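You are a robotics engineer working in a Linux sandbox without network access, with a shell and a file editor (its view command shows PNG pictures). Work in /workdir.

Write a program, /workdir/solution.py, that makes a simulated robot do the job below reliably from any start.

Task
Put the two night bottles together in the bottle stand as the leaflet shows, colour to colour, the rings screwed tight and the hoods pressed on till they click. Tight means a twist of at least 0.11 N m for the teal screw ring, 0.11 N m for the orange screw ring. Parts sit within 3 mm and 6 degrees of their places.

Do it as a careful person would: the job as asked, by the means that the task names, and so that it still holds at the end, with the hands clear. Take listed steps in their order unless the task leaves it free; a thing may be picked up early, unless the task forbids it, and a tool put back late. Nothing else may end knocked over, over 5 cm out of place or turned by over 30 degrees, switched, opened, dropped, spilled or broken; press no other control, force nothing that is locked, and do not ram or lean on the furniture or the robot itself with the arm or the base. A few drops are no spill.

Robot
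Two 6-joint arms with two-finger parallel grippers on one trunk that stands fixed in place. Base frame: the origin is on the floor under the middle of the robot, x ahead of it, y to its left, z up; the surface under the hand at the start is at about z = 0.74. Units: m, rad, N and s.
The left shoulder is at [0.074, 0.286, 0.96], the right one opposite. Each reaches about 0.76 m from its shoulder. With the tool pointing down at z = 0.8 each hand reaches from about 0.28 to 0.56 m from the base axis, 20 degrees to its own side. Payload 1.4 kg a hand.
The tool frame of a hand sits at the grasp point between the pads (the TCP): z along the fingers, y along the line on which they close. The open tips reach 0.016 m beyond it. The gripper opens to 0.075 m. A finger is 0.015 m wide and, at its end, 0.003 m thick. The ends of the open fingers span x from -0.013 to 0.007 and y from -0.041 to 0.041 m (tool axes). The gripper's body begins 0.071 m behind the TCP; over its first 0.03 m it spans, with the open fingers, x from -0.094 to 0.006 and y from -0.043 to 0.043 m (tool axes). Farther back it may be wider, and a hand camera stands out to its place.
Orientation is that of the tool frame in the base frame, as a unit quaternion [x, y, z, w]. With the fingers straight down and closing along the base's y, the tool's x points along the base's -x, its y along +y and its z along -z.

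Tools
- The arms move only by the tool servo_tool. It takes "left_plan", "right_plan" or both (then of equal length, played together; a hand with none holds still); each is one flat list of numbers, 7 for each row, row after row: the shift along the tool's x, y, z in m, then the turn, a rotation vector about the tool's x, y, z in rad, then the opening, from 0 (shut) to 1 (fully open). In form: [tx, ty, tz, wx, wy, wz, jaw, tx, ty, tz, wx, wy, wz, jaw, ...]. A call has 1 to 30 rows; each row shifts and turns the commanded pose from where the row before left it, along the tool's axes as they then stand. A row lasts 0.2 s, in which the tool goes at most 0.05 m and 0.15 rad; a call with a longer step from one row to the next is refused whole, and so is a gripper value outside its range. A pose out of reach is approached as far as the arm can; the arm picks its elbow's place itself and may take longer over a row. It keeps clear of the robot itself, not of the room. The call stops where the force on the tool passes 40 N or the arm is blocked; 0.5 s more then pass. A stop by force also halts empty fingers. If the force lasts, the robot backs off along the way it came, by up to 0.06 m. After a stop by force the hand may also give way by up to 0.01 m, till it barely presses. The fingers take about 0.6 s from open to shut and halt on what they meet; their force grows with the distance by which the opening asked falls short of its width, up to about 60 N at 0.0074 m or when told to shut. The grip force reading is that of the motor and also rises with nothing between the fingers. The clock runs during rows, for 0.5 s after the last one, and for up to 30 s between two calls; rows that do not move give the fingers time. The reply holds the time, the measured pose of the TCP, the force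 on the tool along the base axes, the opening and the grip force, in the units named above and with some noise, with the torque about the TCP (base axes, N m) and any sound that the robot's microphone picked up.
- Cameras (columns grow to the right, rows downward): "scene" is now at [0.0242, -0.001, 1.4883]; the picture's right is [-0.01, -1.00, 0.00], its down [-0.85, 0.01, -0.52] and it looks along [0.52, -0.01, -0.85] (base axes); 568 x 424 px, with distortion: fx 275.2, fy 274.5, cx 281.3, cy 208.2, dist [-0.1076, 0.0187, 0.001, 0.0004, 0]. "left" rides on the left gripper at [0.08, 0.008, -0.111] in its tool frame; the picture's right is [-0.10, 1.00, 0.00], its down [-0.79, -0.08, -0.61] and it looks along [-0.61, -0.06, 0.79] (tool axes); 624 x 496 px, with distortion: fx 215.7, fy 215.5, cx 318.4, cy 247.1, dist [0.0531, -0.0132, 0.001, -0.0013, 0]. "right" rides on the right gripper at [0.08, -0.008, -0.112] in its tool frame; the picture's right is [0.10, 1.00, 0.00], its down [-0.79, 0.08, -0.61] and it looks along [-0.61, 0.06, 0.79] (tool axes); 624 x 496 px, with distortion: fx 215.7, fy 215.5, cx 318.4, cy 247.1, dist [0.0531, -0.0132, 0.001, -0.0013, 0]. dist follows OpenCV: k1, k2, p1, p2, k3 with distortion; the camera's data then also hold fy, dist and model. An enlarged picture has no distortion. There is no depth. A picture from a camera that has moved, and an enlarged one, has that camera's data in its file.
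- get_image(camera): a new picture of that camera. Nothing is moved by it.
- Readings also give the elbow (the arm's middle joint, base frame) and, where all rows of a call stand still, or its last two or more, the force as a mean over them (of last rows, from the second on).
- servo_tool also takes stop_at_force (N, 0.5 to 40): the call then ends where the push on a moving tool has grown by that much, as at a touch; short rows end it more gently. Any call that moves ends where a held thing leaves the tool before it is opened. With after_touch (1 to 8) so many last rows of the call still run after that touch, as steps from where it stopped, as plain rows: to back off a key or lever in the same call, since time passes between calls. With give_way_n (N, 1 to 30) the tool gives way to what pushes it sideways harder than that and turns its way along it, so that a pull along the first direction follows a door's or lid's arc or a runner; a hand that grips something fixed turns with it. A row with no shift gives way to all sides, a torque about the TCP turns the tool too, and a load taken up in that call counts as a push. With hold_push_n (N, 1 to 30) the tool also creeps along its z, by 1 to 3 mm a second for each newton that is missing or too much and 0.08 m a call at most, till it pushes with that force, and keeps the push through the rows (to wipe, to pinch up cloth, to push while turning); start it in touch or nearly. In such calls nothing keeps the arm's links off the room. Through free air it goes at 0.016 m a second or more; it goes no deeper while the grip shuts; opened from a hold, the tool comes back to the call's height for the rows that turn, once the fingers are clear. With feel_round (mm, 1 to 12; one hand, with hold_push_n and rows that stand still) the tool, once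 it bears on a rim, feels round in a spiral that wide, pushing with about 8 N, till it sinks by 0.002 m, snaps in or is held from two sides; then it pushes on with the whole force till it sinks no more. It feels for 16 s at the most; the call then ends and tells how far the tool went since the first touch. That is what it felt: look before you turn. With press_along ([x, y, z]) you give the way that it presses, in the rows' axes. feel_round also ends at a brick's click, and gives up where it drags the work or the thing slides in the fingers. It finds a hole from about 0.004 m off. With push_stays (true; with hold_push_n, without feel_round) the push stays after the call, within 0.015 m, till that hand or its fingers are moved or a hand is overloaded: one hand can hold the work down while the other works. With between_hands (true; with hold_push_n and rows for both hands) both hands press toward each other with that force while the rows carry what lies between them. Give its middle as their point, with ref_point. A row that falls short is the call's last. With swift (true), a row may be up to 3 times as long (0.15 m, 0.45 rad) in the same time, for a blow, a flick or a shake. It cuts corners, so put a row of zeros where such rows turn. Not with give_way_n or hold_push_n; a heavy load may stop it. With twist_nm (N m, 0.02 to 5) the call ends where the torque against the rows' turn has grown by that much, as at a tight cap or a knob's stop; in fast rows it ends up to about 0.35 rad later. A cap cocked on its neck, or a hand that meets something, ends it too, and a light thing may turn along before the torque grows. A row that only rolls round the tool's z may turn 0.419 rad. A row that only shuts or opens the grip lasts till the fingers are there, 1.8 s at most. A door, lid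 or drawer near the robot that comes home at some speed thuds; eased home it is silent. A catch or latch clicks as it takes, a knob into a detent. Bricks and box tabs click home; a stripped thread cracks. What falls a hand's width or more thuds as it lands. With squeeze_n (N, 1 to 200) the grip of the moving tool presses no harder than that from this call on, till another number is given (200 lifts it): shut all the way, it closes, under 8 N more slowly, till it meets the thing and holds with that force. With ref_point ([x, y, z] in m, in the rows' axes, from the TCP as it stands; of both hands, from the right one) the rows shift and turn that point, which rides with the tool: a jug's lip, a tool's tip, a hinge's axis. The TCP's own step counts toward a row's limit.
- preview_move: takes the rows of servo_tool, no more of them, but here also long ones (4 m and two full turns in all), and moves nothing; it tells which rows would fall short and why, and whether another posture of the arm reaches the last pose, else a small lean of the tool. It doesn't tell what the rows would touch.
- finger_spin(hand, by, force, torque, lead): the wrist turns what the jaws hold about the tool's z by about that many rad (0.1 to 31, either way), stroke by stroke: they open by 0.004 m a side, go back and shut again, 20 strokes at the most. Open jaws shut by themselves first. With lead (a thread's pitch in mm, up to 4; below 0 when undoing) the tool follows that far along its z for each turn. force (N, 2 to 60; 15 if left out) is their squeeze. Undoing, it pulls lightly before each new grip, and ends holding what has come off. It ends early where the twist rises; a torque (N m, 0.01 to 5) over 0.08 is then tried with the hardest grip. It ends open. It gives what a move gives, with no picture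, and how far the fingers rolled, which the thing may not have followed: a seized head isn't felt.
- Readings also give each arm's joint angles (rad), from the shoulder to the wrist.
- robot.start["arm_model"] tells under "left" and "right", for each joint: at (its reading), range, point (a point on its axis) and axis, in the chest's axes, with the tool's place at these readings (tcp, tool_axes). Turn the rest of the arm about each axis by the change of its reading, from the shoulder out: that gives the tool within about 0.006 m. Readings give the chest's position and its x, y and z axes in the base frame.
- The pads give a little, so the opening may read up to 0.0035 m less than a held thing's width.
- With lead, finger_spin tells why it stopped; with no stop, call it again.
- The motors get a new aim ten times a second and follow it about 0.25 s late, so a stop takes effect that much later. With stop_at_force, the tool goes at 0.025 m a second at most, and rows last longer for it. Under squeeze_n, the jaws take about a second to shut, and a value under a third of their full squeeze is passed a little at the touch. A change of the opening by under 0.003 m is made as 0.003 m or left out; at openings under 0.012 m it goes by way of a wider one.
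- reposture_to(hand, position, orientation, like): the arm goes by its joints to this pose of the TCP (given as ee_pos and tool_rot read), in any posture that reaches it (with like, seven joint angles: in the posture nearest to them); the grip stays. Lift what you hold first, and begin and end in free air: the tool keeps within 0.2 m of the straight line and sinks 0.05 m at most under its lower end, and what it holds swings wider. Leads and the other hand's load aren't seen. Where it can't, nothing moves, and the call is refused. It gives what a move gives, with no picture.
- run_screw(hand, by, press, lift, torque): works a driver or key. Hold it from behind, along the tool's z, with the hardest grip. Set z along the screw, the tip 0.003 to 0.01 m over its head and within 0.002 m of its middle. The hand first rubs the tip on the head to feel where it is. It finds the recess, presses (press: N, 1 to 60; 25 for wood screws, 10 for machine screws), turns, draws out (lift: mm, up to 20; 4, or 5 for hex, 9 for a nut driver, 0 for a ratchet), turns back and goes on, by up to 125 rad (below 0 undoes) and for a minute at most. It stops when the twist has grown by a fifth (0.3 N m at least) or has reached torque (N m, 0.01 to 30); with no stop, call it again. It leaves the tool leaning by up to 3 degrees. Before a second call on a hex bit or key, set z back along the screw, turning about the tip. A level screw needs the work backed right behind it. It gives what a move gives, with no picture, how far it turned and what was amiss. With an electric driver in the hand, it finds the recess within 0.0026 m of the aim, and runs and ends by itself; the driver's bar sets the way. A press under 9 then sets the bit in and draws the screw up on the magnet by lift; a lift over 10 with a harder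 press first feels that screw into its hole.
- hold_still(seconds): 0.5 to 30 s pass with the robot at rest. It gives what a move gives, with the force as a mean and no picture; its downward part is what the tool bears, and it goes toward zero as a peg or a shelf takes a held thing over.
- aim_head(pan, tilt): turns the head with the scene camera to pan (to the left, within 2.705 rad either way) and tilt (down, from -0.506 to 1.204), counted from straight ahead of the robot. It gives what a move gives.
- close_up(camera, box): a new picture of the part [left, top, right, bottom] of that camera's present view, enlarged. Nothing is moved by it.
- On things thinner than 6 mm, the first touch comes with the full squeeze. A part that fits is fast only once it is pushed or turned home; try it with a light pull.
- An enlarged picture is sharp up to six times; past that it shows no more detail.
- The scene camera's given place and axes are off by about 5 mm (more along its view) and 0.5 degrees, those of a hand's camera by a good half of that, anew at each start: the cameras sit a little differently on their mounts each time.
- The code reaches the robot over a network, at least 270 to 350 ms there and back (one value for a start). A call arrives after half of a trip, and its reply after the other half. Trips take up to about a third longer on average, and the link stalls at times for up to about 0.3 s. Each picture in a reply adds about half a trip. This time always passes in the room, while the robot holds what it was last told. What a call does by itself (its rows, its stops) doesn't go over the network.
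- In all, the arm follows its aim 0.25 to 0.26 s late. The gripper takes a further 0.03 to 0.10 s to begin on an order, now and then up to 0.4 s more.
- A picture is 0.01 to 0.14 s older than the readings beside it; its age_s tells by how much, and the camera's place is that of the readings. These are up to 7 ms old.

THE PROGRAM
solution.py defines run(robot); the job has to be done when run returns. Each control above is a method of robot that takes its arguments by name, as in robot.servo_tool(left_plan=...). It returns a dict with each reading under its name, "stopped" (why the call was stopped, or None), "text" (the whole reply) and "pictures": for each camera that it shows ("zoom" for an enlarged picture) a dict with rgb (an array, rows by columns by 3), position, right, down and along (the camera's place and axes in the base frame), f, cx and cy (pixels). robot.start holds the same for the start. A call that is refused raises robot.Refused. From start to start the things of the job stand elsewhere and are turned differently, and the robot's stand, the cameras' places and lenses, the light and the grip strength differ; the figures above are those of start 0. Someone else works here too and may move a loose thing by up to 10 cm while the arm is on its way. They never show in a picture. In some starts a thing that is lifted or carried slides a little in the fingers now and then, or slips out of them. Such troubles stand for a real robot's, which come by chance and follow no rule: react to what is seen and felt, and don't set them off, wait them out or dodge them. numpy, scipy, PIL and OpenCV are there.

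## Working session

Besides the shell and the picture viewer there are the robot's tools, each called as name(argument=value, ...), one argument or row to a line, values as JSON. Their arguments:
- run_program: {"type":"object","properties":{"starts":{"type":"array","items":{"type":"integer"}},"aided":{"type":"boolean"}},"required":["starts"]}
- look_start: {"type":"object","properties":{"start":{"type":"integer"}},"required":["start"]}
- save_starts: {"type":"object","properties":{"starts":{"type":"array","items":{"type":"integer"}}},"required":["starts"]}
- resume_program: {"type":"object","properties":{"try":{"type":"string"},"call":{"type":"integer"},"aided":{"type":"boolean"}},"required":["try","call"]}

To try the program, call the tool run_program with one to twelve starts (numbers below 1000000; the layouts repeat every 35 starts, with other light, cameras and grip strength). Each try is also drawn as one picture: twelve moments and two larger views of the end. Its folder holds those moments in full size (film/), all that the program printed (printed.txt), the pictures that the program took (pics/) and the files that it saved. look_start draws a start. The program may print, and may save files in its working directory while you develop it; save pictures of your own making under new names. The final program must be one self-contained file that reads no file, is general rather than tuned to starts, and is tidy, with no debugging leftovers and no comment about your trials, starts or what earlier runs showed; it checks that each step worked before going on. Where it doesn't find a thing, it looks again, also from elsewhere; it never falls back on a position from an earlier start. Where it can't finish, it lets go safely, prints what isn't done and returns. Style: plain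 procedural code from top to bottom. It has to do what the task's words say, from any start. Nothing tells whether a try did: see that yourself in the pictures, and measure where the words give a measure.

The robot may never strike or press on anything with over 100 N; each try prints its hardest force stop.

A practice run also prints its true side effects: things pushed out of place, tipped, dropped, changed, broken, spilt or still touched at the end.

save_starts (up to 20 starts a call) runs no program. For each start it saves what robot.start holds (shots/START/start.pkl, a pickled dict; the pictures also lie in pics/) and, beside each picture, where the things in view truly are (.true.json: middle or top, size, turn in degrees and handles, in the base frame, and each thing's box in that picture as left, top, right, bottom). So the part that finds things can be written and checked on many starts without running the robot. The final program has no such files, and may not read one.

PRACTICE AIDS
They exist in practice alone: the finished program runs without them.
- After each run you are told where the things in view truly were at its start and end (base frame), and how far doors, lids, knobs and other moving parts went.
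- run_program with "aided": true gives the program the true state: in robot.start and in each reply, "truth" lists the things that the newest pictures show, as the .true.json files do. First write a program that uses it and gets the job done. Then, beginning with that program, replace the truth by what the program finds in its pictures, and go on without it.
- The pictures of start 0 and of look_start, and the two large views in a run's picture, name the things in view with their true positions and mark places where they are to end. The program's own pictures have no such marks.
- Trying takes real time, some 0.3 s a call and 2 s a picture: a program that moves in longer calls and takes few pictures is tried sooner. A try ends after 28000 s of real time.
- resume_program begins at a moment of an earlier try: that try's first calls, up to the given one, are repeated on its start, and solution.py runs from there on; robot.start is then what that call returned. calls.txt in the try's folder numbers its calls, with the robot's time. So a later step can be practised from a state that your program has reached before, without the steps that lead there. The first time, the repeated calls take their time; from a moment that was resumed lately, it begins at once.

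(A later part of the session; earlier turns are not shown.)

```bash
cd /workdir; cat src/a_geometry.py src/c_filter.py
```

```text
"""Assemble two baby bottles in their stand: bottles, vent tubes, teats, screw rings, hoods.

Every part is a solid of revolution, found by fitting its outline in the pictures. One Kalman
filter holds the parts' poses together with the errors of the cameras and of the arms' readings.
"""
from contextlib import suppress
from functools import cache
from itertools import product
from types import SimpleNamespace

import cv2
import numpy as np
from scipy.spatial import ConvexHull
from scipy.spatial.transform import Rotation

# ---------------------------------------------------------------- dimensions

TABLE = 0.74
TABLE_AREA = (0.18, 0.85), (-0.62, 0.62)
LEAFLET = (0.15, 0.42, 0.26)        # how far it leans back, its width, its height
UP = np.array([0.0, 0.0, 1.0])
SIDE = {"left": 1, "right": -1}
OTHER = {"left": "right", "right": "left"}
COLOURS = ("teal", "orange")

# Profiles of the parts: (radius, height) in mm, from the foot outwards and up.
PROFILES = {
    "socket": [(28, 12), (33.2, 12), (33.2, 36), (30.8, 36), (28, 33), (28, 12)],
    "bottle": [(0, 0), (25, 0), (27.5, 3), (27.5, 75), (20.5, 85), (20.5, 100), (0, 100)],
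    "tube": [(0, 0), (3.3, 0), (5.8, 5), (5.8, 60.5), (16, 60.5), (17.6, 66.5), (21, 66.5), (21, 68.5),
             (11.2, 68.5), (11.2, 77.5), (10, 79), (0, 79)],
    "teat": [(0, 0), (21, 0), (21, 2.5), (15.8, 2.5), (15.4, 16), (12, 21.5), (5, 27), (4.3, 30),
             (5.5, 34), (4.5, 37), (2.5, 38), (0, 38)],
    "ring": [(22.5, 0), (28.5, 0), (28.5, 3.7), (25.3, 3.7), (24.2, 17), (17, 17), (17, 14),
             (22.5, 14), (22.5, 0)],
    "hood": [(0, 0), (29, 0), (29, 7), (28.3, 7.5), (27.3, 30), (24.6, 40), (22, 47), (17.4, 52),
             (12, 54), (0, 54)],
    "sleeve": [(7, 8), (10.6, 8), (10.6, 74), (7, 74), (7, 8)],
}
# The plates under the two sockets and the two sleeves: length, width, thickness, corner radius.
PLATES = {"socket": (0.21, 0.104, 0.012, 0.02), "sleeve": (0.124, 0.06, 0.008, 0.016)}
SOCKETS_APART = 0.112
# How far a part that is not upright can be tilted when it is at rest (degrees).
TILTS = {"bottle": (90, 180), "tube": (76, 67, 136, 180), "teat": (114, 180), "ring": (180,), "hood": (92, 180)}
CLEAR_ABOVE = {"bottle": 80}        # the glass neck's rim is too faint beside its thread to be of use
PRINTED_LINES = {"bottle": [(27.5, 19), (27.5, 57), (27.5, 70)]}

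# The grips: the fingertips' height over the part's foot, its width there, the squeeze in N, and the
# angles between the tool and the part's axis that the part's shape allows.
FROM_ABOVE = np.radians([-30, -15, 0, 10, 20, 28, 36, 43, 48, 51, 58, 68, 78, 90])
ALL_ROUND = np.r_[np.radians([-90, -75, -60, -45]), FROM_ABOVE]
FROM_BELOW = np.radians([-150, -135, -120, -105, 55, 70, 85, 100, 115, 130, 145])
GRIPS = {"bottle": (0.055, 0.055, 25, ALL_ROUND), "tube": (0.0728, 0.0224, 15, FROM_ABOVE),
         "teat": (0.005, 0.0316, 7, FROM_ABOVE), "ring": (0.0078, 0.0503, 15, FROM_ABOVE),
         "hood": (0.014, 0.056, 18, ALL_ROUND), "ring's flange": (-0.006, 0.056, 40, FROM_ABOVE),
         "ring's rim": (0.003, 0.056, 20, np.radians([-150, -135, -130, 160, 180])),
         "tube's stem": (0.026, 0.0116, 15, np.r_[np.radians([-75, -60, -52, -45, -38]), FROM_BELOW]),
         "tube's neck": (0.04, 0.0116, 15, np.radians([-135, -120, -105, -90, -75, 115, 130, 145])),
         "tube's end": (0.008, 0.0116, 15, np.r_[np.radians([-90, -45, -38, -30, 30, 37, 45]), FROM_BELOW])}
# These are good for moving a part, not for fitting it.
SPARE_GRIPS = {"tube": ("tube's stem", "tube's neck", "tube's end"), "ring": ("ring's rim",)}
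# Tilts (degrees) at which a part can be left on the table, each with the ways of letting it go for that:
# at what tilt, and how high over the table.
RELEASES = {"bottle": {0: [(0, 0)], 90: [(90, 0)]}, "tube": {76: [(76, 0), (92, 0)]},
            "teat": {0: [(0, 0), (35, 0)], 114: [(114, 0)]}, "ring": {0: [(0, 0), (45, 0), (60, 0.052), (55, 0.07)]},
            "hood": {0: [(0, 0), (25, 0)], 92: [(92, 0), (110, 0)]}}
SOFT = ("bottle", "teat", "hood")
# Where a part goes, in the leaflet's order: onto what, its foot's height over that one's foot, how far
# it reaches over what is there, and how much of that way is a close fit.
SEATS = {"bottle": ("socket", 0.012, 0.024, 0.024), "tube": ("bottle", 0.0335, 0.0665, 0.007),
         "teat": ("bottle", 0.102, 0.011, 0.011), "ring": ("bottle", 0.0955, 0.045, 0.01),
         "hood": ("bottle", 0.095, 0.045, 0.014)}
SITS_RIGHT = [0.003, 0.0025, 0.08]  # how far a part may be off its seat: aside, upwards, and in tilt
THREAD_PITCH, TIGHT_HEIGHT = 0.004, 0.091
MOST_ATTEMPTS = 10                  # at any one part

# The arm: link lengths (m), joint ranges (rad), and the hand camera's place in the tool frame.
UPPER_ARM, FOREARM, FOREARM_BEND = 0.264, np.hypot(0.245, 0.06), np.arctan2(0.06, 0.245)
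WRIST_LINK, WRIST_TO_TCP = 0.074, np.array([0.044, 0.0, 0.1663])
JOINT_LOW = np.array([-2.58, -1.536, 0.035, -1.536, 0.035, -2.059])
JOINT_HIGH = np.array([1.3, 2.059, 3.054, 1.536, 3.107, 2.059])     # the first keeps the arm off the head's mast
JOINT_STIFFNESS = np.array([300, 460, 370, 16, 10, 10])     # N m per rad
OPEN = 0.075

# The gripper as convex pieces, each a list of slabs (z, x from, x to, y from, y to) in mm.
# A finger's y counts outwards from its pad.
FINGER_PIECES = [[(16, -5, 6.5, 0, 2.7), (-12, -30, 6.5, 0, 7.7)],
                 [(-12, -30, 6.5, 0, 7.7), (-36, -58, 7, 0, 18)],
                 [(-36, -58, 7, 0, 18), (-45, -94, 7, 0, 25), (-66, -94, 7, 0, 28)]]
BODY_PIECES = [[(-57, -94, 6, -44, 44), (-102, -94, 6, -44, 44)],
               [(-102, -74, -14, -30, 30), (-200, -74, -14, -30, 30)],
               [(-105, -15, 80, -12, 12), (-125, -15, 80, -12, 12)],
               [(-98, 92, 97, -26, 26), (-116, 68, 111, -26, 26), (-142, 68, 78, -26, 26)]]
# A finger's outline as the hand's camera sees it.
FINGER_OUTLINE = np.array([(-29.8, 0.8, -12.3), (-14.4, -0.1, 4.8), (-4.6, 0, 15.6), (5.5, 0, 15.5),
                           (6.1, 2.7, 16.1), (6.3, 7.6, -11.9), (6.6, 15.4, -31.4)]) / 1000

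S = SimpleNamespace()      # everything that the program knows during one run


# ---------------------------------------------------------------- rotations and kinematics

def unit(v):
    return v / (np.linalg.norm(v, axis=-1, keepdims=True) + 1e-12)


def rot(vector):
    return cv2.Rodrigues(np.asarray(vector, float))[0]


def rotvec(R):
    return Rotation.from_matrix(R).as_rotvec()


def turn_onto(a, b):
    """The smallest rotation that takes direction a to direction b."""
    axis = np.cross(a, b)
    return rot(unit(axis) * np.arctan2(np.linalg.norm(axis), a @ b))


def about(point, R=np.eye(3)):
    """Maps a shift and a turn about point, in the axes R, to a twist about the base origin."""
    M = np.kron(np.eye(2), R)
    M[:3, 3:] = np.cross(point, R.T).T
    return M


def tool_axes(azimuth, lean):
    """Tool orientation with level jaws, the fingers leaning from straight down towards azimuth."""
    azimuth, lean = np.broadcast_arrays(np.asarray(azimuth, float), np.asarray(lean, float))
    ca, sa, cl, sl = np.cos(azimuth), np.sin(azimuth), np.cos(lean), np.sin(lean)
    return np.stack([np.stack([-ca * cl, -sa * cl, -sl], -1), np.stack([-sa, ca, 0 * ca], -1),
                     np.stack([ca * sl, sa * sl, -cl], -1)], -1)


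def shoulder(hand):
    return np.array([0.06, 0.3 * SIDE[hand], 0.96])


def solve_arm(hand, p, R):
    """Joint angles for tool poses (any leading shape), and the length that the arm has to spare."""
    side, z = SIDE[hand], R[..., 2]
    wrist = p - R @ WRIST_TO_TCP - shoulder(hand)
    yaw = np.arctan2(wrist[..., 1], wrist[..., 0])
    out = np.stack([np.cos(yaw), np.sin(yaw), 0 * yaw], -1)
    pitch = np.arctan2((z * out).sum(-1), z[..., 2]) % (2 * np.pi)
    u = np.hypot(wrist[..., 0], wrist[..., 1]) - 0.02 - WRIST_LINK * np.sin(pitch)
    v = wrist[..., 2] - WRIST_LINK * np.cos(pitch)
    span = np.hypot(u, v)
    bend = np.arccos(np.clip((span ** 2 - UPPER_ARM ** 2 - FOREARM ** 2) / (2 * UPPER_ARM * FOREARM), -1, 1))
    lift = np.arctan2(u, v) - np.arctan2(FOREARM * np.sin(bend), UPPER_ARM + FOREARM * np.cos(bend))
    elbow = bend + FOREARM_BEND
    swing = np.pi / 2 + side * np.arcsin(np.clip((z * np.cross(UP, out)).sum(-1), -1, 1))
    zero = np.cos(pitch)[..., None] * out - np.sin(pitch)[..., None] * UP
    roll = -side * np.arctan2((R[..., 0] * np.cross(z, zero)).sum(-1), (R[..., 0] * zero).sum(-1))
    return np.stack([-side * yaw, lift, elbow, pitch - lift - elbow, swing, roll], -1), UPPER_ARM + FOREARM - span


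def arm_frames(hand, q):
    """A point on each joint's axis, the axes, and the tool pose for joint angles q."""
    side = SIDE[hand]
    out = np.array([np.cos(q[0]), -side * np.sin(q[0]), 0.0])
    across = np.cross(UP, out)
    pitch = q[1] + q[2] + q[3]
    upper, fore, link, zero = (np.sin(a) * out + np.cos(a) * UP
                               for a in (q[1], q[1] + q[2] - FOREARM_BEND, pitch, pitch + np.pi / 2))
    points = np.cumsum([shoulder(hand), 0.02 * out, UPPER_ARM * upper, FOREARM * fore,
                        WRIST_LINK * link, np.zeros(3)], axis=0)
    z = np.sin(q[4]) * link - side * np.cos(q[4]) * across
    x = np.cos(q[5]) * zero - side * np.sin(q[5]) * np.cross(z, zero)
    R = np.stack([x, np.cross(z, x), z], -1)
    axes = np.array([-side * UP, across, across, across, -side * zero, -side * z])
    return points, axes, points[5] + R @ WRIST_TO_TCP, R


def slab_corners(slabs):
    return np.array([(x, y, z) for z, x0, x1, y0, y1 in slabs for x in (x0, x1) for y in (y0, y1)]) / 1000


@cache
def gripper_faces(opening):
    """Face equations of the gripper's convex pieces in the tool frame."""
    pieces = [slab_corners(slabs) for slabs in BODY_PIECES]
    pieces += [(slab_corners(slabs) + [0, opening / 2, 0]) * [1, side, 1]
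               for slabs in FINGER_PIECES for side in (1, -1)]
    return [ConvexHull(piece).equations for piece in pieces]


# ---------------------------------------------------------------- the filter

# Standard deviations of the errors (m, rad).
SCENE_ERROR = [0.004, 0.004, 0.006] + [0.007] * 3
MOUNT_ERROR = [0.002, 0.002, 0.004] + [0.004] * 3
ARM_ERROR = [0.012, 0.012, 0.012, 0.012, 0.012, 0.05] + [0.01] * 3 + [0.003] * 3 + [0.02] * 3 + [0.003] * 3
POSTURE_ERROR = np.array([0.003] * 3 + [0.015] * 3)


def add_state(name, deviations, mean=0.0):
    """Gives the filter a block of unknowns, or starts an existing block anew."""
    if name not in S.block:
        S.block[name] = slice(len(S.x), len(S.x) + len(deviations))
        S.x, S.P = np.pad(S.x, (0, len(deviations))), np.pad(S.P, (0, len(deviations)))
    block = S.block[name]
    S.x[block], S.P[block], S.P[:, block] = mean, 0, 0
    S.P[block, block] = np.diag(np.square(deviations))


def loosen(name, deviations):
    S.P[S.block[name], S.block[name]] += np.diag(np.square(deviations))


def put_part(name, parent, position, deviations, R=np.eye(3)):
    """Sets where a part's foot is believed to be, in the frame of its parent (None: the base)."""
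    part = S.parts[name]
    part.parent, part.R, part.known = parent, R, True
    add_state(name, deviations, np.r_[position, 0, 0])


def located(name):
    """Whether the place of a part is known, and that of whatever it sits on."""
    return name not in S.parts or (S.parts[name].known and located(S.parts[name].parent))


def arm_error_basis(hand, p, R):
    """Shift and turn of the tool per unknown of the arm: joint offsets, sag, tool offset, base offset."""
    points, axes, _, _ = arm_frames(hand, solve_arm(hand, p, R)[0])
    joints = np.hstack([np.cross(axes, p - points), axes]).T
    masses = [(points[2] + points[3]) / 2, points[4]]
    sag = [np.cross(masses[0] - points[1], -UP) @ axes[1] + np.cross(masses[1] - points[1], -UP) @ axes[1],
           np.cross(masses[0] - points[2], -UP) @ axes[2] + np.cross(masses[1] - points[2], -UP) @ axes[2],
           np.cross((points[4] + p) / 2 - points[3], -UP) @ axes[3] * 4]
    return np.hstack([joints, joints[:, 1:4] * sag, np.kron(np.eye(2), R), np.eye(6)[:, :3]])


def note_pose(hand, p, R):
    """Takes in a hand's pose as read. What was learnt about its last posture fades as it moves."""
    arm = S.arms[hand]
    joints = solve_arm(hand, p, R)[0]
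    change = np.linalg.norm(p - arm.noted[0]) + 0.1 * np.linalg.norm(rotvec(R @ arm.noted[1].T))
    if change > 0.002:
        keep = np.exp(-change / 0.15)
        block = S.block[hand + " posture"]
        S.x[block] *= keep
        S.P[block] *= keep
        S.P[:, block] *= keep
        loosen(hand + " posture", POSTURE_ERROR * np.sqrt(1 - keep ** 2))
        arm.noted = p, R
    arm.read, arm.joints, arm.basis = (p, R), joints, arm_error_basis(hand, p, R)


def note_reply(reply):
    if "left_ee_pos" in reply:
        S.reply = reply
        for hand in SIDE:
            note_pose(hand, *read_pose(reply, hand))
    return reply


def read_pose(reply, hand):
    return np.array(reply[hand + "_ee_pos"], float), Rotation.from_quat(reply[hand + "_tool_rot"]).as_matrix()


def frame(name):
    """Best estimate of the pose of a hand or part, and its twist per change of the filter's state."""
    G = np.zeros((6, len(S.x)))
    if name is None:
        return np.zeros(3), np.eye(3), G
    if name in SIDE:
        arm = S.arms[name]
        error = arm.basis @ S.x[S.block[name]] + S.x[S.block[name + " posture"]]
        p, R = arm.read[0] + error[:3], rot(error[3:]) @ arm.read[1]
        G[:, S.block[name + " posture"]] = about(p)
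        G[:, S.block[name]] = about(p) @ arm.basis
        return p, R, G
    part, x = S.parts[name], S.x[S.block[name]]
    p, R, G = frame(part.parent)
    p, own = p + R @ x[:3], R @ part.R
    G[:, S.block[name]] = np.hstack([about(p, R)[:, :3], about(p, own)[:, 3:5]])
    return p, own @ rot([x[3], x[4], 0]), G


def middle_of(name):
    p, R, _ = frame(name)
    return p + R[:, 2] * SHAPES[S.parts[name].kind].height / 2


def aim(view):
    """Brings the view's camera pose up to date with the filter."""
    if view.camera in SIDE:
        p, R, view.G = frame(view.camera)
        p, R = p + R @ S.arms[view.camera].mount[0], R @ S.arms[view.camera].mount[1]
    else:
        (p, R), view.G = view.read, np.zeros((6, len(S.x)))
    block = S.block[view.camera + " camera"]
    view.p, view.R = p + R @ S.x[block][:3], R @ rot(S.x[block][3:])
    view.G[:, block] = about(view.p, R)
    return view


def take_in(camera, picture):
    view = make_view(camera, picture)
    if camera in SIDE:
        offset, turn = S.arms[camera].mount
        R = view.read[1] @ turn.T
        note_pose(camera, view.read[0] - R @ offset, R)
    return aim(view)


def update(G, fit, slack):
    """Takes in a fit of the twist G @ state, which also holds an error of covariance slack."""
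    gain = S.P @ G.T @ np.linalg.inv(np.eye(6) + fit.H @ (G @ S.P @ G.T + slack))
    S.x = S.x + gain @ fit.b
    S.P = S.P - gain @ fit.H @ G @ S.P
    S.P = (S.P + S.P.T) / 2


def fit_part(view, name):
    """Fits a part's outline near where the filter expects it; None if too little of it is in view."""
    aim(view)
    p, R, G = frame(name)
    G = G - view.G
    shape = SHAPES[S.parts[name].kind]
    middle = p + R[:, 2] * shape.height / 2
    if not in_picture(view, middle, -0.05 * view.f[0] / np.linalg.norm(middle - view.p)):
        return None
    distance = np.linalg.norm(middle - view.p)
    pixel = distance / view.f[0]
    rough = 2.0 if S.parts[name].kind in ("bottle", "hood") else 1.0
    M = about(middle, turn_onto(UP, unit(middle - view.p)))
    size_error = 0.003 + 0.25 * pixel / shape.radius
    slack = M @ np.diag(np.square([0.0001 + 0.2 * pixel] * 2 + [distance * size_error] + [0.005 + size_error] * 3)) \
        @ M.T * rough
    shares = []

    def trace(twist):
        points, tangents, share = visible_outline(view, name, moved(twist, p, middle), rot(twist[3:]) @ R)
        shares.append(share)
        return points, tangents

    spread = G @ S.P @ G.T + slack
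    fit = fit_outline(view, trace, middle, spread)
    if fit is None or shares[-1] < 0.15:
        return None
    fit.G, fit.slack, fit.share = G, slack, shares[-1]
    fit.surprise = fit.twist @ np.linalg.solve(spread, fit.twist)
    fit.good = fit.quality > {"teat": 0.3, "bottle": 0.35, "hood": 0.35}.get(S.parts[name].kind, 0.45) and fit.surprise < 30
    return fit


def observe(view, names):
    """Fits these parts in the view, and takes in the fits that are good. Returns all fits by name."""
    fits = {}
    for name in names:
        fit = fit_part(view, name) if located(name) else None
        if fit is not None:
            fits[name] = fit
            if fit.good:
                update(fit.G, fit, fit.slack)
    return fits


def observe_fingers(view):
    """Finds the empty fingers in their hand's picture, which tells how the camera sits on its mount."""
    hand = view.camera
    p, R, G = frame(hand)
    pieces = list(zip(FINGER_OUTLINE, FINGER_OUTLINE[1:], (12, 6, 6, 3, 14, 12)))
    points = np.vstack([np.linspace(a, b, 2 * count + 1)[1::2] for a, b, count in pieces])
    tangents = np.vstack([[unit(b - a)] * count for a, b, count in pieces])
    points += [0, S.reply[hand + "_opening"] / 2, 0]
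    points, tangents = (np.vstack([v, v * [1, -1, 1]]) @ R.T for v in (points, tangents))
    seen = in_picture(aim(view), p + points)
    slack = about(p) @ np.diag(np.square([0.0002] * 3 + [0.003] * 3)) @ about(p).T
    G, fits = G - view.G, []
    for depth in np.arange(-0.012, 0.013, 0.003):
        shift = depth * unit(p - view.p)
        fit = fit_outline(view, lambda twist: (moved(twist, p + shift + points[seen], p), tangents[seen]), p,
                          G @ S.P @ G.T + slack)
        fit.b += fit.H[:, :3] @ shift
        fits.append(fit)
    best = max(fits, key=lambda fit: fit.quality)
    if best.quality > 0.8:
        update(G, best, slack)
    return best.quality > 0.8


def start_filter(reply):
    S.x, S.P, S.block, S.arms, S.parts = np.zeros(0), np.zeros((0, 0)), {}, {}, {}
    S.leaflet, S.clicks = None, 0
    add_state("scene camera", SCENE_ERROR)
    for hand in SIDE:
        p, R = read_pose(reply, hand)
        position, axes = make_view(hand, reply["pictures"][hand]).read
        S.arms[hand] = SimpleNamespace(noted=(p, R), command=(p, R), jaw=1.0, push=0.0, astray=False,
                                       watching=False, mount=((position - p) @ R, R.T @ axes))
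        add_state(hand, ARM_ERROR)
        add_state(hand + " posture", POSTURE_ERROR)
        add_state(hand + " camera", MOUNT_ERROR)
    for colour in COLOURS:
        for kind in PROFILES:
            S.parts[f"{colour} {kind}"] = SimpleNamespace(kind=kind, colour=colour, known=False, parent=None, grip=None,
                                                           seated=False, clicked=False, done=False, attempts=0, doubts=0)
            add_state(f"{colour} {kind}", [0.0] * 5)
    note_reply(reply)
    S.whole = {camera: take_in(camera, reply["pictures"][camera]) for camera in SIDE}
```

```bash
cd /workdir; cat src/f_plan.py; cat dev/devrun.py
```

```text
# ---------------------------------------------------------------- planning

AZIMUTHS = np.radians(np.arange(0, 360, 10))
CRUISE = TABLE + 0.118      # over this height the hands clear whatever stands loose on the table
FAR = 0.03                  # clearances are not worked out beyond this


def piece_points(slabs, spacing):
    """Points on the surface of a convex piece of the gripper."""
    points = []
    for a, b in zip(slabs, slabs[1:]):
        for t in np.linspace(0, 1, int(abs(a[0] - b[0]) / spacing) + 2):
            z, x0, x1, y0, y1 = np.add(np.multiply(a, 1 - t), np.multiply(b, t))
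            xs, ys = (np.linspace(low, high, int((high - low) / spacing) + 2) for low, high in ((x0, x1), (y0, y1)))
            points += [(x, y, z) for x in xs for y in ys if t == 0 or x in xs[[0, -1]] or y in ys[[0, -1]]]
    return np.array(points) / 1000


FINGER_POINTS = np.vstack([piece_points(slabs, spacing) for slabs, spacing in zip(FINGER_PIECES, (6, 10, 22))])
BODY_POINTS = np.vstack([piece_points(slabs, 16) for slabs in BODY_PIECES])


def gripper_points(opening):
    finger = FINGER_POINTS + [0, opening / 2, 0]
    return np.vstack([finger, finger * [1, -1, 1], BODY_POINTS]).astype(np.float32)


def part_distance(kind, local):
    table = SHAPES[kind].distance
    r = np.minimum(np.hypot(local[..., 0], local[..., 1]) * 1000 + 0.5, table.shape[1] - 1)
    return table[np.clip(local[..., 2] * 1000 + 40.5, 0, len(table) - 1).astype(int), r.astype(int)]


def free_distance(points, skip=()):
    """How far points are from the nearest obstacle over the table, up to FAR."""
    flat = points.reshape(-1, 3)
    x, y, z = np.ascontiguousarray(flat.T)
    distance = np.minimum(np.maximum(x - 0.18, z - 0.9), FAR)
    distance = np.minimum(distance, np.maximum(np.hypot(x - 0.06, np.abs(y) - 0.3) - 0.07, z - 1.02))
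    if S.leaflet is not None:
        depth, across, height = ((flat - S.leaflet[0]) @ S.leaflet[1]).T
        face = (height * LEAFLET[0] - depth * LEAFLET[2]) / np.hypot(LEAFLET[0], LEAFLET[2])
        distance = np.minimum(distance, np.max([face, np.abs(across) - LEAFLET[1] / 2, height - LEAFLET[2]], 0) - 0.006)
    for kind, (length, width, thickness, corner) in PLATES.items():
        if plate_pose(kind):
            p, R = plate_pose(kind)
            near = np.flatnonzero(z < TABLE + thickness + FAR)
            local = (flat[near] - p) @ R
            aside = np.linalg.norm(np.maximum(np.abs(local[:, :2]) - [length / 2, width / 2] + corner, 0), axis=1)
            distance[near] = np.minimum(distance[near], np.maximum(aside - corner, local[:, 2] - thickness))
    for name, part in S.parts.items():
        if located(name) and name not in skip and part.parent not in SIDE:
            p, R, _ = frame(name)
            shape = SHAPES[part.kind]
            middle, bound = p + R[:, 2] * shape.height / 2, np.hypot(shape.radius, shape.height / 2) + FAR
            near = np.flatnonzero((np.abs(x - middle[0]) < bound) & (np.abs(y - middle[1]) < bound)
                                  & (z < middle[2] + bound))
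            distance[near] = np.minimum(distance[near], part_distance(part.kind, (flat[near] - p) @ R))
    return distance.reshape(points.shape[:-1])


def placed(points, p, R):
    """Points of the tool frame in the base frame, for each of the poses p, R."""
    return p[..., None, :].astype(np.float32) + points @ np.swapaxes(R, -1, -2).astype(np.float32)


def reach_margin(hand, p, R):
    """How far the arm is from its nearest limit at these poses, in rad, allowing for its readings' error."""
    (now, turned, _), read = frame(hand), S.arms[hand].read
    joints, spare = solve_arm(hand, p + R @ ((read[0] - now) @ turned), R @ (turned.T @ read[1]))
    return np.minimum(np.minimum(joints - JOINT_LOW, JOINT_HIGH - joints).min(-1), spare * 4.5)


def way_in(R):
    """The direction, nearest to the vertical, in which open jaws can leave what lies between them."""
    return unit(UP - R[..., 1] * R[..., 2:, 1])


def hover_rise(hand, p, R, least):
    """How far over p the tool hovers: by least, and on to the cruising height as far as the arm reaches."""
    heights = np.linspace(max(least, CRUISE - p[2] - (moving_points(hand) @ R[2]).min()), least, 8)
    margins = reach_margin(hand, p + heights[:, None] * UP, np.broadcast_to(R, (8, 3, 3)))
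    return heights[np.argmax(np.minimum(margins, 0.08))]


def grip_table(grip):
    """Tool poses for a grip, in the part's frame, by lean and azimuth."""
    height, width, _, leans = GRIPS[grip]
    R = tool_axes(AZIMUTHS, leans[:, None])
    overlap = np.minimum(0.003 + 0.005 * ramp(np.abs(leans), 0.8, 1.5), width / 3)
    on_axis = np.stack([0.0007 + 0.003 * np.sin(leans), 0 * leans, 0.016 - overlap], -1)
    p = -np.einsum("laij,lj->lai", R, on_axis)
    p[..., 2] = height - (R[..., 2, :] @ np.array([[0.0065, 0, 0.016], [-0.005, 0, 0.016]]).T).min(-1)
    return p, R


def rate(hand, p, R, opening, rise, skip):
    """The cost of working at each of these tool poses and of rising from it; infinite where it can't be done."""
    way = way_in(R)
    margin = np.min([reach_margin(hand, p + shift, R) for shift in (-0.004 * UP, way * 0.04, UP * rise)], 0)
    points = gripper_points(opening)
    need = np.interp(points[:, 2], [-0.06, 0.01], [0.007, 0.002])
    over_table = (p[..., 2:] + R[..., 2, :] @ points.T - TABLE - need).min(-1)
    able = (margin > 0.03) & (way[..., 2] > 0.5) & (R[..., 2, 2] < 0.1) & (over_table > -0.0035)
    path = p[able][:, None] + way[able][:, None] * np.array([0, 0.012, 0.03, 0.055])[:, None]
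    cloud = placed(points, path, R[able][:, None])
    room = (free_distance(cloud, skip) - need).min((1, 2), initial=FAR)
    room = np.minimum(room, np.maximum(4 * over_table[able], over_table[able] - 0.0015) + 0.002)
    slant = np.arccos(np.clip(-R[able][:, 2, 2], -1, 1))
    cost = np.full(able.shape, np.inf)
    tightness = np.where(room > -0.007, 2 * ramp(-room, -0.014, 0) ** 2 + 2000 * np.maximum(-room, 0), np.inf)
    cost[able] = (tightness + 0.06 / (margin[able] - 0.025) + slant * (slant + 0.3 + (R[able][:, 2, 0] > 0))
                  + 2 * R[able][:, 2, 1] ** 2 + 0.1 * np.abs(solve_arm(hand, p[able], R[able])[0][:, 5]))
    return cost


def jaw_widths(grip):
    """Openings for going round a part: a roomy one and one for tight places."""
    widest = 2 * SHAPES[grip].radius if grip in SHAPES else 0
    return min(OPEN, max(GRIPS[grip][1] + 0.022, widest + 0.014)), GRIPS[grip][1] + 0.009


def stack_of(name):
    """The socket that a part belongs on, and what is seated there."""
    names = [f"{S.parts[name].colour} {kind}" for kind in SEATS]
    return [f"{S.parts[name].colour} socket", *(other for other in names if S.parts[other].seated and other != name)]


def seat_of(name):
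    """A part's place on the stand: its pose there, what it rests on and goes down past, and how far."""
    below, height, depth, close = SEATS[S.parts[name].kind]
    base = f"{S.parts[name].colour} {below}"
    return SimpleNamespace(pose=lambda: (frame(base)[0] + UP * height, np.eye(3)), base=base, support=stack_of(name),
                           depth=depth, close=close, cost=0.0)


def spot_for(p, R, height, cost):
    """A place over the table, in the form that seat_of gives, with the cost of the work that is left from there."""
    return SimpleNamespace(pose=lambda: (p + UP * height, R), support=[], depth=0.02, cost=cost + 100 * height)


def rate_grips(hand, grip, pose, opening, rise, skip):
    """The cost of each tool pose of grip_table on a part at this pose."""
    p, R = grip_table(grip)
    return rate(hand, pose[0] + p @ pose[1].T, pose[1] @ R, opening, rise, skip)


def cheapest(plans):
    return min((plan for plan in plans if plan and np.isfinite(plan.cost)), key=lambda plan: plan.cost, default=None)


def rate_picks(name, pose, grips):
    """The cost of every way to pick up a part at this pose, by hand, grip and opening."""
    skip = [name, *stack_of(name)] if S.parts[name].parent in S.parts else [name]
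    return {(hand, grip, opening): rate_grips(hand, grip, pose, opening, 0.045, skip) + extra
            for hand in SIDE for grip in grips for opening, extra in zip(jaw_widths(grip), (0, 0.8))}


def plan_move(name, picks, place):
    """The best of these picks for taking a part to the place; None if there is none."""
    plans, there = [], {}
    for (hand, grip, opening), cost in picks.items():
        if np.isfinite(cost).any():
            if (hand, grip) not in there:
                there[hand, grip] = rate_grips(hand, grip, place.pose(), jaw_widths(grip)[1], place.depth + 0.015,
                                               [name, *place.support]).min(1, keepdims=True)
            total = cost + there[hand, grip] + place.cost
            best = np.unravel_index(total.argmin(), total.shape)
            plans.append(SimpleNamespace(cost=total[best], hand=hand, grip=grip, opening=opening, index=best))
    return cheapest(plans)


def free_spots(name):
    """Points on the table that have room round them, the best first."""
    grid = table_grid((0.3, 0.56), (-0.42, 0.43), 0.02).reshape(-1, 3)
    room = np.full(len(grid), 0.13)
    for other, part in S.parts.items():
        if other != name and part.known and part.parent is None:
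            size = {"socket": 0.06, "sleeve": 0.04}.get(part.kind, 0.03)
            room = np.minimum(room, np.linalg.norm((grid - middle_of(other))[:, :2], axis=1) - size)
    merit, spots = room - 0.15 * np.linalg.norm(grid - [0.42, 0, TABLE], axis=1), []
    while len(spots) < 5 and merit.max() > -0.01:
        spots.append(grid[merit.argmax()])
        merit[np.linalg.norm(grid - spots[-1], axis=1) < 0.12] = -1
    return spots


def stopovers(name):
    """Places where a part can be let go on the table, by the cost of taking it on from there to its seat."""
    kind, stops = S.parts[name].kind, []
    for spot, (tilt, ways) in product(free_spots(name), RELEASES[kind].items()):
        for heading in np.radians(np.arange(0, 360, 30)):
            if tilt or not heading:
                pose = resting(kind, spot, np.radians(tilt), heading)
                onward = plan_move(name, rate_picks(name, pose, [kind]), seat_of(name))
                cost = onward.cost + 0.5 if onward else 20 + tilt / 30
            stops += [spot_for(*resting(kind, spot, np.radians(held), heading), height, cost + abs(held - tilt) / 30)
                      for held, height in ways if held or not heading]
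    return sorted(stops, key=lambda stop: stop.cost)


def plan_pick(name):
    """How to pick a part up, and where to put it down first if it can't go to its seat in that grip."""
    kind, pose = S.parts[name].kind, frame(name)[:2]
    picks = rate_picks(name, pose, [kind])
    best, stops = plan_move(name, picks, seat_of(name)), None
    if best is None or best.cost > 4.5:
        picks.update(rate_picks(name, pose, SPARE_GRIPS.get(kind, ())))
        least = min(cost.min() for cost in picks.values())
        candidates = stopovers(name) if least + 2 < (best.cost if best else np.inf) else []
        for stop in candidates:
            plan = plan_move(name, picks, stop) if best is None or least + stop.cost + 0.5 < best.cost else None
            if plan and (best is None or plan.cost < best.cost):
                best, stops = plan, candidates
    require(best is not None, f"the {name} can't be reached")
    return best, stops


def held_by(hand):
    return next((name for name, part in S.parts.items() if part.known and part.parent == hand), None)


def moving_points(hand):
    """Points of the gripper and of what it holds, in the tool frame."""
    points, name = gripper_points(S.reply[hand + "_opening"]), held_by(hand)
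    if name is None:
        return points
    (p, R, _), (foot, axes, _) = frame(hand), frame(name)
    return np.vstack([points, (foot + SHAPES[S.parts[name].kind].skin[::17] @ axes.T - p) @ R]).astype(np.float32)


def raised(hand, p, R, rise):
    """The joints' readings for a pose that is raised, and drawn towards the shoulder as far as that takes."""
    spots = p + UP * rise + np.arange(0, 0.25 if rise else 0.01, 0.01)[:, None] * unit((shoulder(hand) - p) * [1, 1, 0])
    margins = reach_margin(hand, spots, np.broadcast_to(R, (len(spots), 3, 3)))
    joints = solve_arm(hand, *reading_for(hand, spots[np.argmax(np.minimum(margins, 0.06))], R))[0]
    return np.clip(joints, JOINT_LOW + 0.02, JOINT_HIGH - 0.02)


def plan_route(hand, p, R):
    """Poses to command for a path to p, R that is straight in the joints, by way of higher poses if need be."""
    (now, turned, _), read, routes = frame(hand), S.arms[hand].read, []
    points = ((placed(moving_points(hand), now, turned) - read[0]) @ read[1]).astype(np.float32)
    for first, second in ((0, 0), (0.03, 0.03), (0.07, 0), (0, 0.07), (0.07, 0.07), (0.12, 0.12), (0.18, 0.18)):
        stations = [S.arms[hand].joints, raised(hand, now, turned, first), raised(hand, p, R, second),
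                    raised(hand, p, R, 0)]
        joints = np.vstack([np.linspace(a, b, int(np.abs(b - a).max() / 0.03) + 2)
                            for a, b in zip(stations, stations[1:])])
        spots, axes = (np.array(column) for column in zip(*(arm_frames(hand, q)[2:] for q in joints)))
        cloud = placed(points, spots, axes)
        room = np.minimum(free_distance(cloud), cloud[..., 2] - CRUISE + FAR).min(1)
        steps = np.maximum(np.linalg.norm(np.diff(spots, axis=0), axis=1), 0.3 * np.abs(np.diff(joints, axis=0)).max(1))
        gone = np.r_[0, np.cumsum(steps)]
        wanted = np.minimum(np.minimum(room[0] + 0.2 * gone, room[-1] + 0.2 * (gone[-1] - gone)) - 0.004, 0.022)
        marks = np.searchsorted(gone, np.linspace(0, gone[-1], int(gone[-1] / 0.03) + 2)[1:-1])
        routes.append(((room - wanted).min(), [(spots[i], axes[i]) for i in [*marks, -1]]))
        if routes[-1][0] >= 0:
            break
    return max(routes, key=lambda route: route[0])[1]
"""development wrapper: the real program plus logging, overlays and checkpoints"""
import sys,traceback,builtins;sys.path.insert(0,'/workdir/dev')
import load
from load import *
G=load.__dict__
LOG=None
def log(*a):
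    LOG.write(f'#{S.robot.n} '+' '.join(str(x) for x in a)+'\n');LOG.flush()
class Log:
    def __init__(s,robot,n=0): s.r=robot;s.start=robot.start;s.Refused=robot.Refused;s.n=n;s.truth=robot.start.get('truth');s.f=open('texts.txt','w')
    def __getattr__(s,name):
        def f(**k):
            s.n+=1
            r=getattr(s.r,name)(**k)
            if r.get('truth'): s.truth=r['truth']
            s.f.write(f"#{s.n} {name} { {a:(b if not a.endswith('_plan') else (len(b)//7,np.round(np.reshape(b,(-1,7))[:,:6].sum(0),4).tolist(),b[-1])) for a,b in k.items()} }\n{r['text']}\n\n");s.f.flush()
            extra=[l for l in r['text'].split('\n') if l and not l.startswith(('left_','right_','time_s','chest','head','left joints','right joints'))]
            if extra and name not in('get_image','close_up'): log('  TEXT',' '.join(extra)[:260])
            return r
        return f
mm=lambda v:np.round(np.asarray(v)*1000,1).tolist()
def checkpoint(tag=''):
    d={k:v for k,v in S.__dict__.items() if k not in('robot','whole')}
    d['reply']={k:v for k,v in d['reply'].items() if k!='pictures'}
    d['whole']={c:SimpleNamespace(**{k:x for k,x in v.__dict__.items() if k not in('rgb','gx','gy','maps','free','off_plates')}) for c,v in S.whole.items()}
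    pickle.dump(d,open(f'state_{S.robot.n}.pkl','wb'));log('CHECKPOINT',tag,'t',S.reply['time_s'],'cpu %.0f'%time.process_time())
def terr(n):
    if not S.robot.truth or not located(n): return ''
    c=middle_of(n);T=[t for t in S.robot.truth if t['name'].split()[-1]==S.parts[n].kind]
    if not T: return ''
    t=min(T,key=lambda t:np.linalg.norm(c-t['centre']));return 'true %s t%d est-true %s'%(np.round(np.array(t['centre'])*1000).astype(int).tolist(),t['tilt'],mm(c-t['centre']))
def wrap(name,before=None,after=None):
    f=G[name]
    def g(*a,**k):
        if before: before(*a,**k)
        r=f(*a,**k)
        if after: after(r,*a,**k)
        return r
    G[name]=g
def st(h):
    r=S.reply;return 'F %s T %s o %s/%s'%(np.round(r.get(h+'_mean force',r[h+'_ft_force']),1).tolist(),r[h+'_ft_torque'],r[h+'_opening'],r[h+'_gripper_force'])
last={}
def obs_after(f,view,names):
    last['f']=f
    if not hasattr(view,'tag'): view.tag=S.robot.n if not any(v is view for v in last.get('views',[])) else S.robot.n-len(last['views'])+1+[v is view for v in last['views']].index(True);view.fits={}
    view.fits.update(f)
    if not last.get('quiet'): cv2.imwrite(f'o{view.tag:03d}.jpg',draw(view,view.fits))
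def fs(views=None):
    F=[getattr(v,'fits',{}) for v in last['views']] if views is None else [last['f']]
    return ' | '.join(' '.join('%s:%.2f/%d%s'%(n[0]+n.split()[1][:3],f.quality,f.surprise,'' if f.good else '!') for n,f in fits.items()) for fits in F)
def state():
    d={k:v for k,v in S.__dict__.items() if k not in('robot','whole')}
    d['reply']={k:v for k,v in d['reply'].items() if k!='pictures'}
    return d
def cal(n):
    if os.path.exists('/workdir/dev/CAL'):
        V=[{k:(x.astype(np.float16) if k=='rgb' else x) for k,x in v.__dict__.items() if k not in('gx','gy','fits')} for v in last['views']]
        pickle.dump((n,state(),V,S.robot.truth),open(f'cal_{S.robot.n:03d}.pkl','wb'))
def inst():
    wrap('observe',after=obs_after)
    wrap('close_views',after=lambda r,h,n:last.update(views=r,fits=[]))
    def looked(r,h,n,*a):
        for v in last['views']:
            f=fit_part(v,n)
            if f and hasattr(v,'fits'): v.fits[n]=f
            if hasattr(v,'fits'): cv2.imwrite(f'o{v.tag:03d}.jpg',draw(v,v.fits))
        log(' look',r,n,fs(),'x',mm(S.x[S.block[n]][:3]) if S.parts[n].parent else '',np.round(np.degrees(S.x[S.block[n]][3:]),1).tolist(),terr(n));cal(n)
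    wrap('look_closely',after=looked)
    wrap('refit',before=lambda *a:last.update(quiet=1),after=lambda *a:last.update(quiet=0))
    wrap('watch',after=lambda r,h,n:log(' watch',S.arms[OTHER[h]].watching))
    wrap('press_home',after=lambda r,h:log('  pressed',mm(frame(h)[0]),st(h),S.clicks))
    wrap('observe_all',after=lambda f,v,n:last.update(f=f))
    wrap('check_table',after=lambda r,v:log(' check',v.camera,fs(1),'missing',missing() if len(missing())<12 else 'all'))
    wrap('search',after=lambda r,v:log(' search',v[0].camera,'missing',missing()))
    wrap('accept',after=lambda r,n,*a:log('  found',n,mm(middle_of(n)),'tilt %d'%np.degrees(np.arccos(frame(n)[1][2,2])),terr(n)))
    wrap('observe_fingers',after=lambda f,v:log(' fingers',v.camera,f,mm(S.x[S.block[v.camera+' camera']])))
    wrap('next_step',before=lambda:checkpoint('next '+still_to_do()[0]))
    wrap('seat',before=lambda n,c:log('seat',n,'cost %.1f'%c.cost))
    wrap('inspect',before=lambda n:log('inspect',n),after=lambda r,n:log('inspected',n,fs(1),terr(n)))
    wrap('put_down',before=lambda n,*a:log('put_down',n))
    wrap('pick',before=lambda n,p:log('pick',n,p.hand,p.grip,'lean',round(np.degrees(GRIPS[p.grip][3][p.index[0]])),'az',p.index[1]*10,'cost %.1f'%p.cost,'open',mm(p.opening)))
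    wrap('plan_strokes',after=lambda r,n:log('strokes',n,r.hand,np.round(np.degrees([GRIPS['ring'][3][r.lean],r.start,r.sweep]))))
    wrap('travel',after=lambda r,h,p,R:log(' travel',h,mm(p),'miss',mm(p-frame(h)[0]),st(h)))
    wrap('approach',after=lambda r,h,goal,way,end,stride,**k:log('  appr',mm(end),r,'miss',mm(goal()[0]+way*end-frame(h)[0]),'rot %.1f'%np.degrees(np.linalg.norm(rotvec(goal()[1]@frame(h)[1].T))),st(h)))
    wrap('set_jaws',after=lambda r,h,w,**k:log('  jaws',mm(w),st(h)))
    wrap('press',after=lambda r,h,f:log('  press',mm(frame(h)[0]),st(h)))
    wrap('unload',before=lambda h:log('  unload from',mm(frame(h)[0]),st(h)),after=lambda r,h:log('  unloaded',mm(frame(h)[0]),st(h)))
    wrap('bear_down',after=lambda r,h,f:log('  bear %.0f'%f,mm(frame(h)[0]),st(h)))
    wrap('rise',after=lambda r,h,*a:log('  rise',st(h)))
    def pr(*a): log('PRINT',*a);builtins.print(f'#{S.robot.n}',*a)
    G['print']=pr
def run(robot):
    global LOG
    LOG=open('log.txt','w');inst()
    s=os.getcwd().split('_start')[-1];cfg=json.load(open('/workdir/dev/resume.json')) if os.path.exists('/workdir/dev/resume.json') else {}
    try:
        if robot.start['time_s']>0.5:
            r,n=cfg[s];S.__dict__.update(pickle.load(open(f'/workdir/runs/{r}/state_{n}.pkl','rb')));S.robot=Log(robot,n)
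            sv=S.surveyed;G['start_filter']=lambda r:None;G['get_ready']=lambda:setattr(S,'surveyed',sv);G['run'](S.robot)
        else:
            S.robot=Log(robot);G['run'](S.robot)
    except Exception:
        log(traceback.format_exc());builtins.print(traceback.format_exc()[-600:])
    log('END t',S.reply['time_s'],'cpu %.0f'%time.process_time())
```

```bash
cd /workdir; grep -l "left the tool" runs/*/texts.txt | head -50; for f in $(grep -l "left the tool" runs/*/texts.txt); do echo == $f; grep -n -A12 -B3 "left the tool" $f | grep -E "left the tool|opening|^[0-9]+-#|#[0-9]+" | head -20; done
```

```text
runs/022_start6/texts.txt
runs/024_start1/texts.txt
runs/024_start4/texts.txt
runs/027_start17/texts.txt
runs/027_start3/texts.txt
runs/027_start5/texts.txt
runs/034_start126/texts.txt
runs/036_start129/texts.txt
runs/036_start147/texts.txt
== runs/022_start6/texts.txt
4648:stopped in row 4 (right hand): the held thing left the tool; the commanded pose is now the measured one
4650-#224 servo_tool {'right_plan': (10, [-0.0544, -0.0017, -0.0989, 0.0, 0.0, 0.0], 0.0)}
4657-left_opening: 0.0353
== runs/024_start1/texts.txt
8024:stopped in row 1 (left hand): the held thing left the tool; the commanded pose is now the measured one
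8026-#409 servo_tool {'left_plan': (3, [0.0, 0.0, 0.0, 0.0, 0.0, 0.0], 0.5613333333333334)}
8033-left_opening: 0.0416
8684:stopped in row 2 (left hand): the held thing left the tool; the commanded pose is now the measured one
8686-#441 servo_tool {'left_plan': (3, [0.0, 0.0, 0.0, 0.0, 0.0, 0.0], 0.6906666666666667)}
8693-left_opening: 0.0524
9069:stopped in row 3 (left hand): the held thing left the tool; the commanded pose is now the measured one
9071-#460 servo_tool {'left_plan': (3, [0.0, 0.0, 0.0, 0.0, 0.0, 0.0], 0.6773333333333333)}
9078-left_opening: 0.051
11199:stopped in row 1 (left hand): the held thing left the tool; the commanded pose is now the measured one
11201-#566 servo_tool {'left_plan': (3, [0.0, 0.0, 0.0, 0.0, 0.0, 0.0], 0.5546666666666666)}
11208-left_opening: 0.0421
12794:stopped in row 3 (left hand): the held thing left the tool; the commanded pose is now the measured one
12796-#639 servo_tool {'left_plan': (3, [0.0, 0.0, 0.0, 0.0, 0.0, 0.0], 1.0)}
12803-left_opening: 0.075
== runs/024_start4/texts.txt
5294:stopped in row 1 (left hand): the held thing left the tool; the commanded pose is now the measured one
5296-#278 servo_tool {'left_plan': (10, [-0.0806, 0.0, -0.0795, 0.0, 0.0, 0.0], 0.0)}
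5303-left_opening: 0.0268
== runs/027_start17/texts.txt
8898:stopped in row 3 (right hand): the held thing left the tool; the commanded pose is now the measured one
8900-#458 servo_tool {'left_plan': (3, [0.0, 0.0, 0.0, 0.0, 0.0, 0.0], 1.0)}
8907-left_opening: 0.0749
== runs/027_start3/texts.txt
9129:stopped in row 4 (right hand): the held thing left the tool; the commanded pose is now the measured one
9131-#471 servo_tool {'left_plan': (3, [0.0, 0.0, 0.0, 0.0, 0.0, 0.0], 1.0)}
9138-left_opening: 0.0744
9696:stopped in row 3 (right hand): the held thing left the tool; the commanded pose is now the measured one
9698-#500 servo_tool {'left_plan': (3, [0.0, 0.0, 0.0, 0.0, 0.0, 0.0], 1.0)}
9705-left_opening: 0.0744
== runs/027_start5/texts.txt
5960:stopped in row 6 (left hand): the held thing left the tool; the commanded pose is now the measured one
5962-#317 servo_tool {'left_plan': (6, [0.0, 0.0, 0.0, 0.0, 0.0, 0.0], 0.0)}
5969-left_opening: 0.0
== runs/034_start126/texts.txt
2802:stopped in row 16 (left hand): the held thing left the tool; the commanded pose is now the measured one
2804-#151 servo_tool {'left_plan': (6, [0.0, 0.0, 0.0, 0.0, 0.0, 0.0], 0.0)}
2811-left_opening: 0.0
== runs/036_start129/texts.txt
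7041:stopped in row 7 (left hand): the held thing left the tool; the commanded pose is now the measured one
7043-#369 servo_tool {'left_plan': (6, [0.0, 0.0, 0.0, 0.0, 0.0, 0.0], 0.0)}
7050-left_opening: 0.0095
== runs/036_start147/texts.txt
3231:stopped in row 9 (left hand): the held thing left the tool; the commanded pose is now the measured one
3233-#177 servo_tool {'left_plan': (6, [0.0, 0.0, 0.0, 0.0, 0.0, 0.0], 0.0)}
3240-left_opening: 0.0
```

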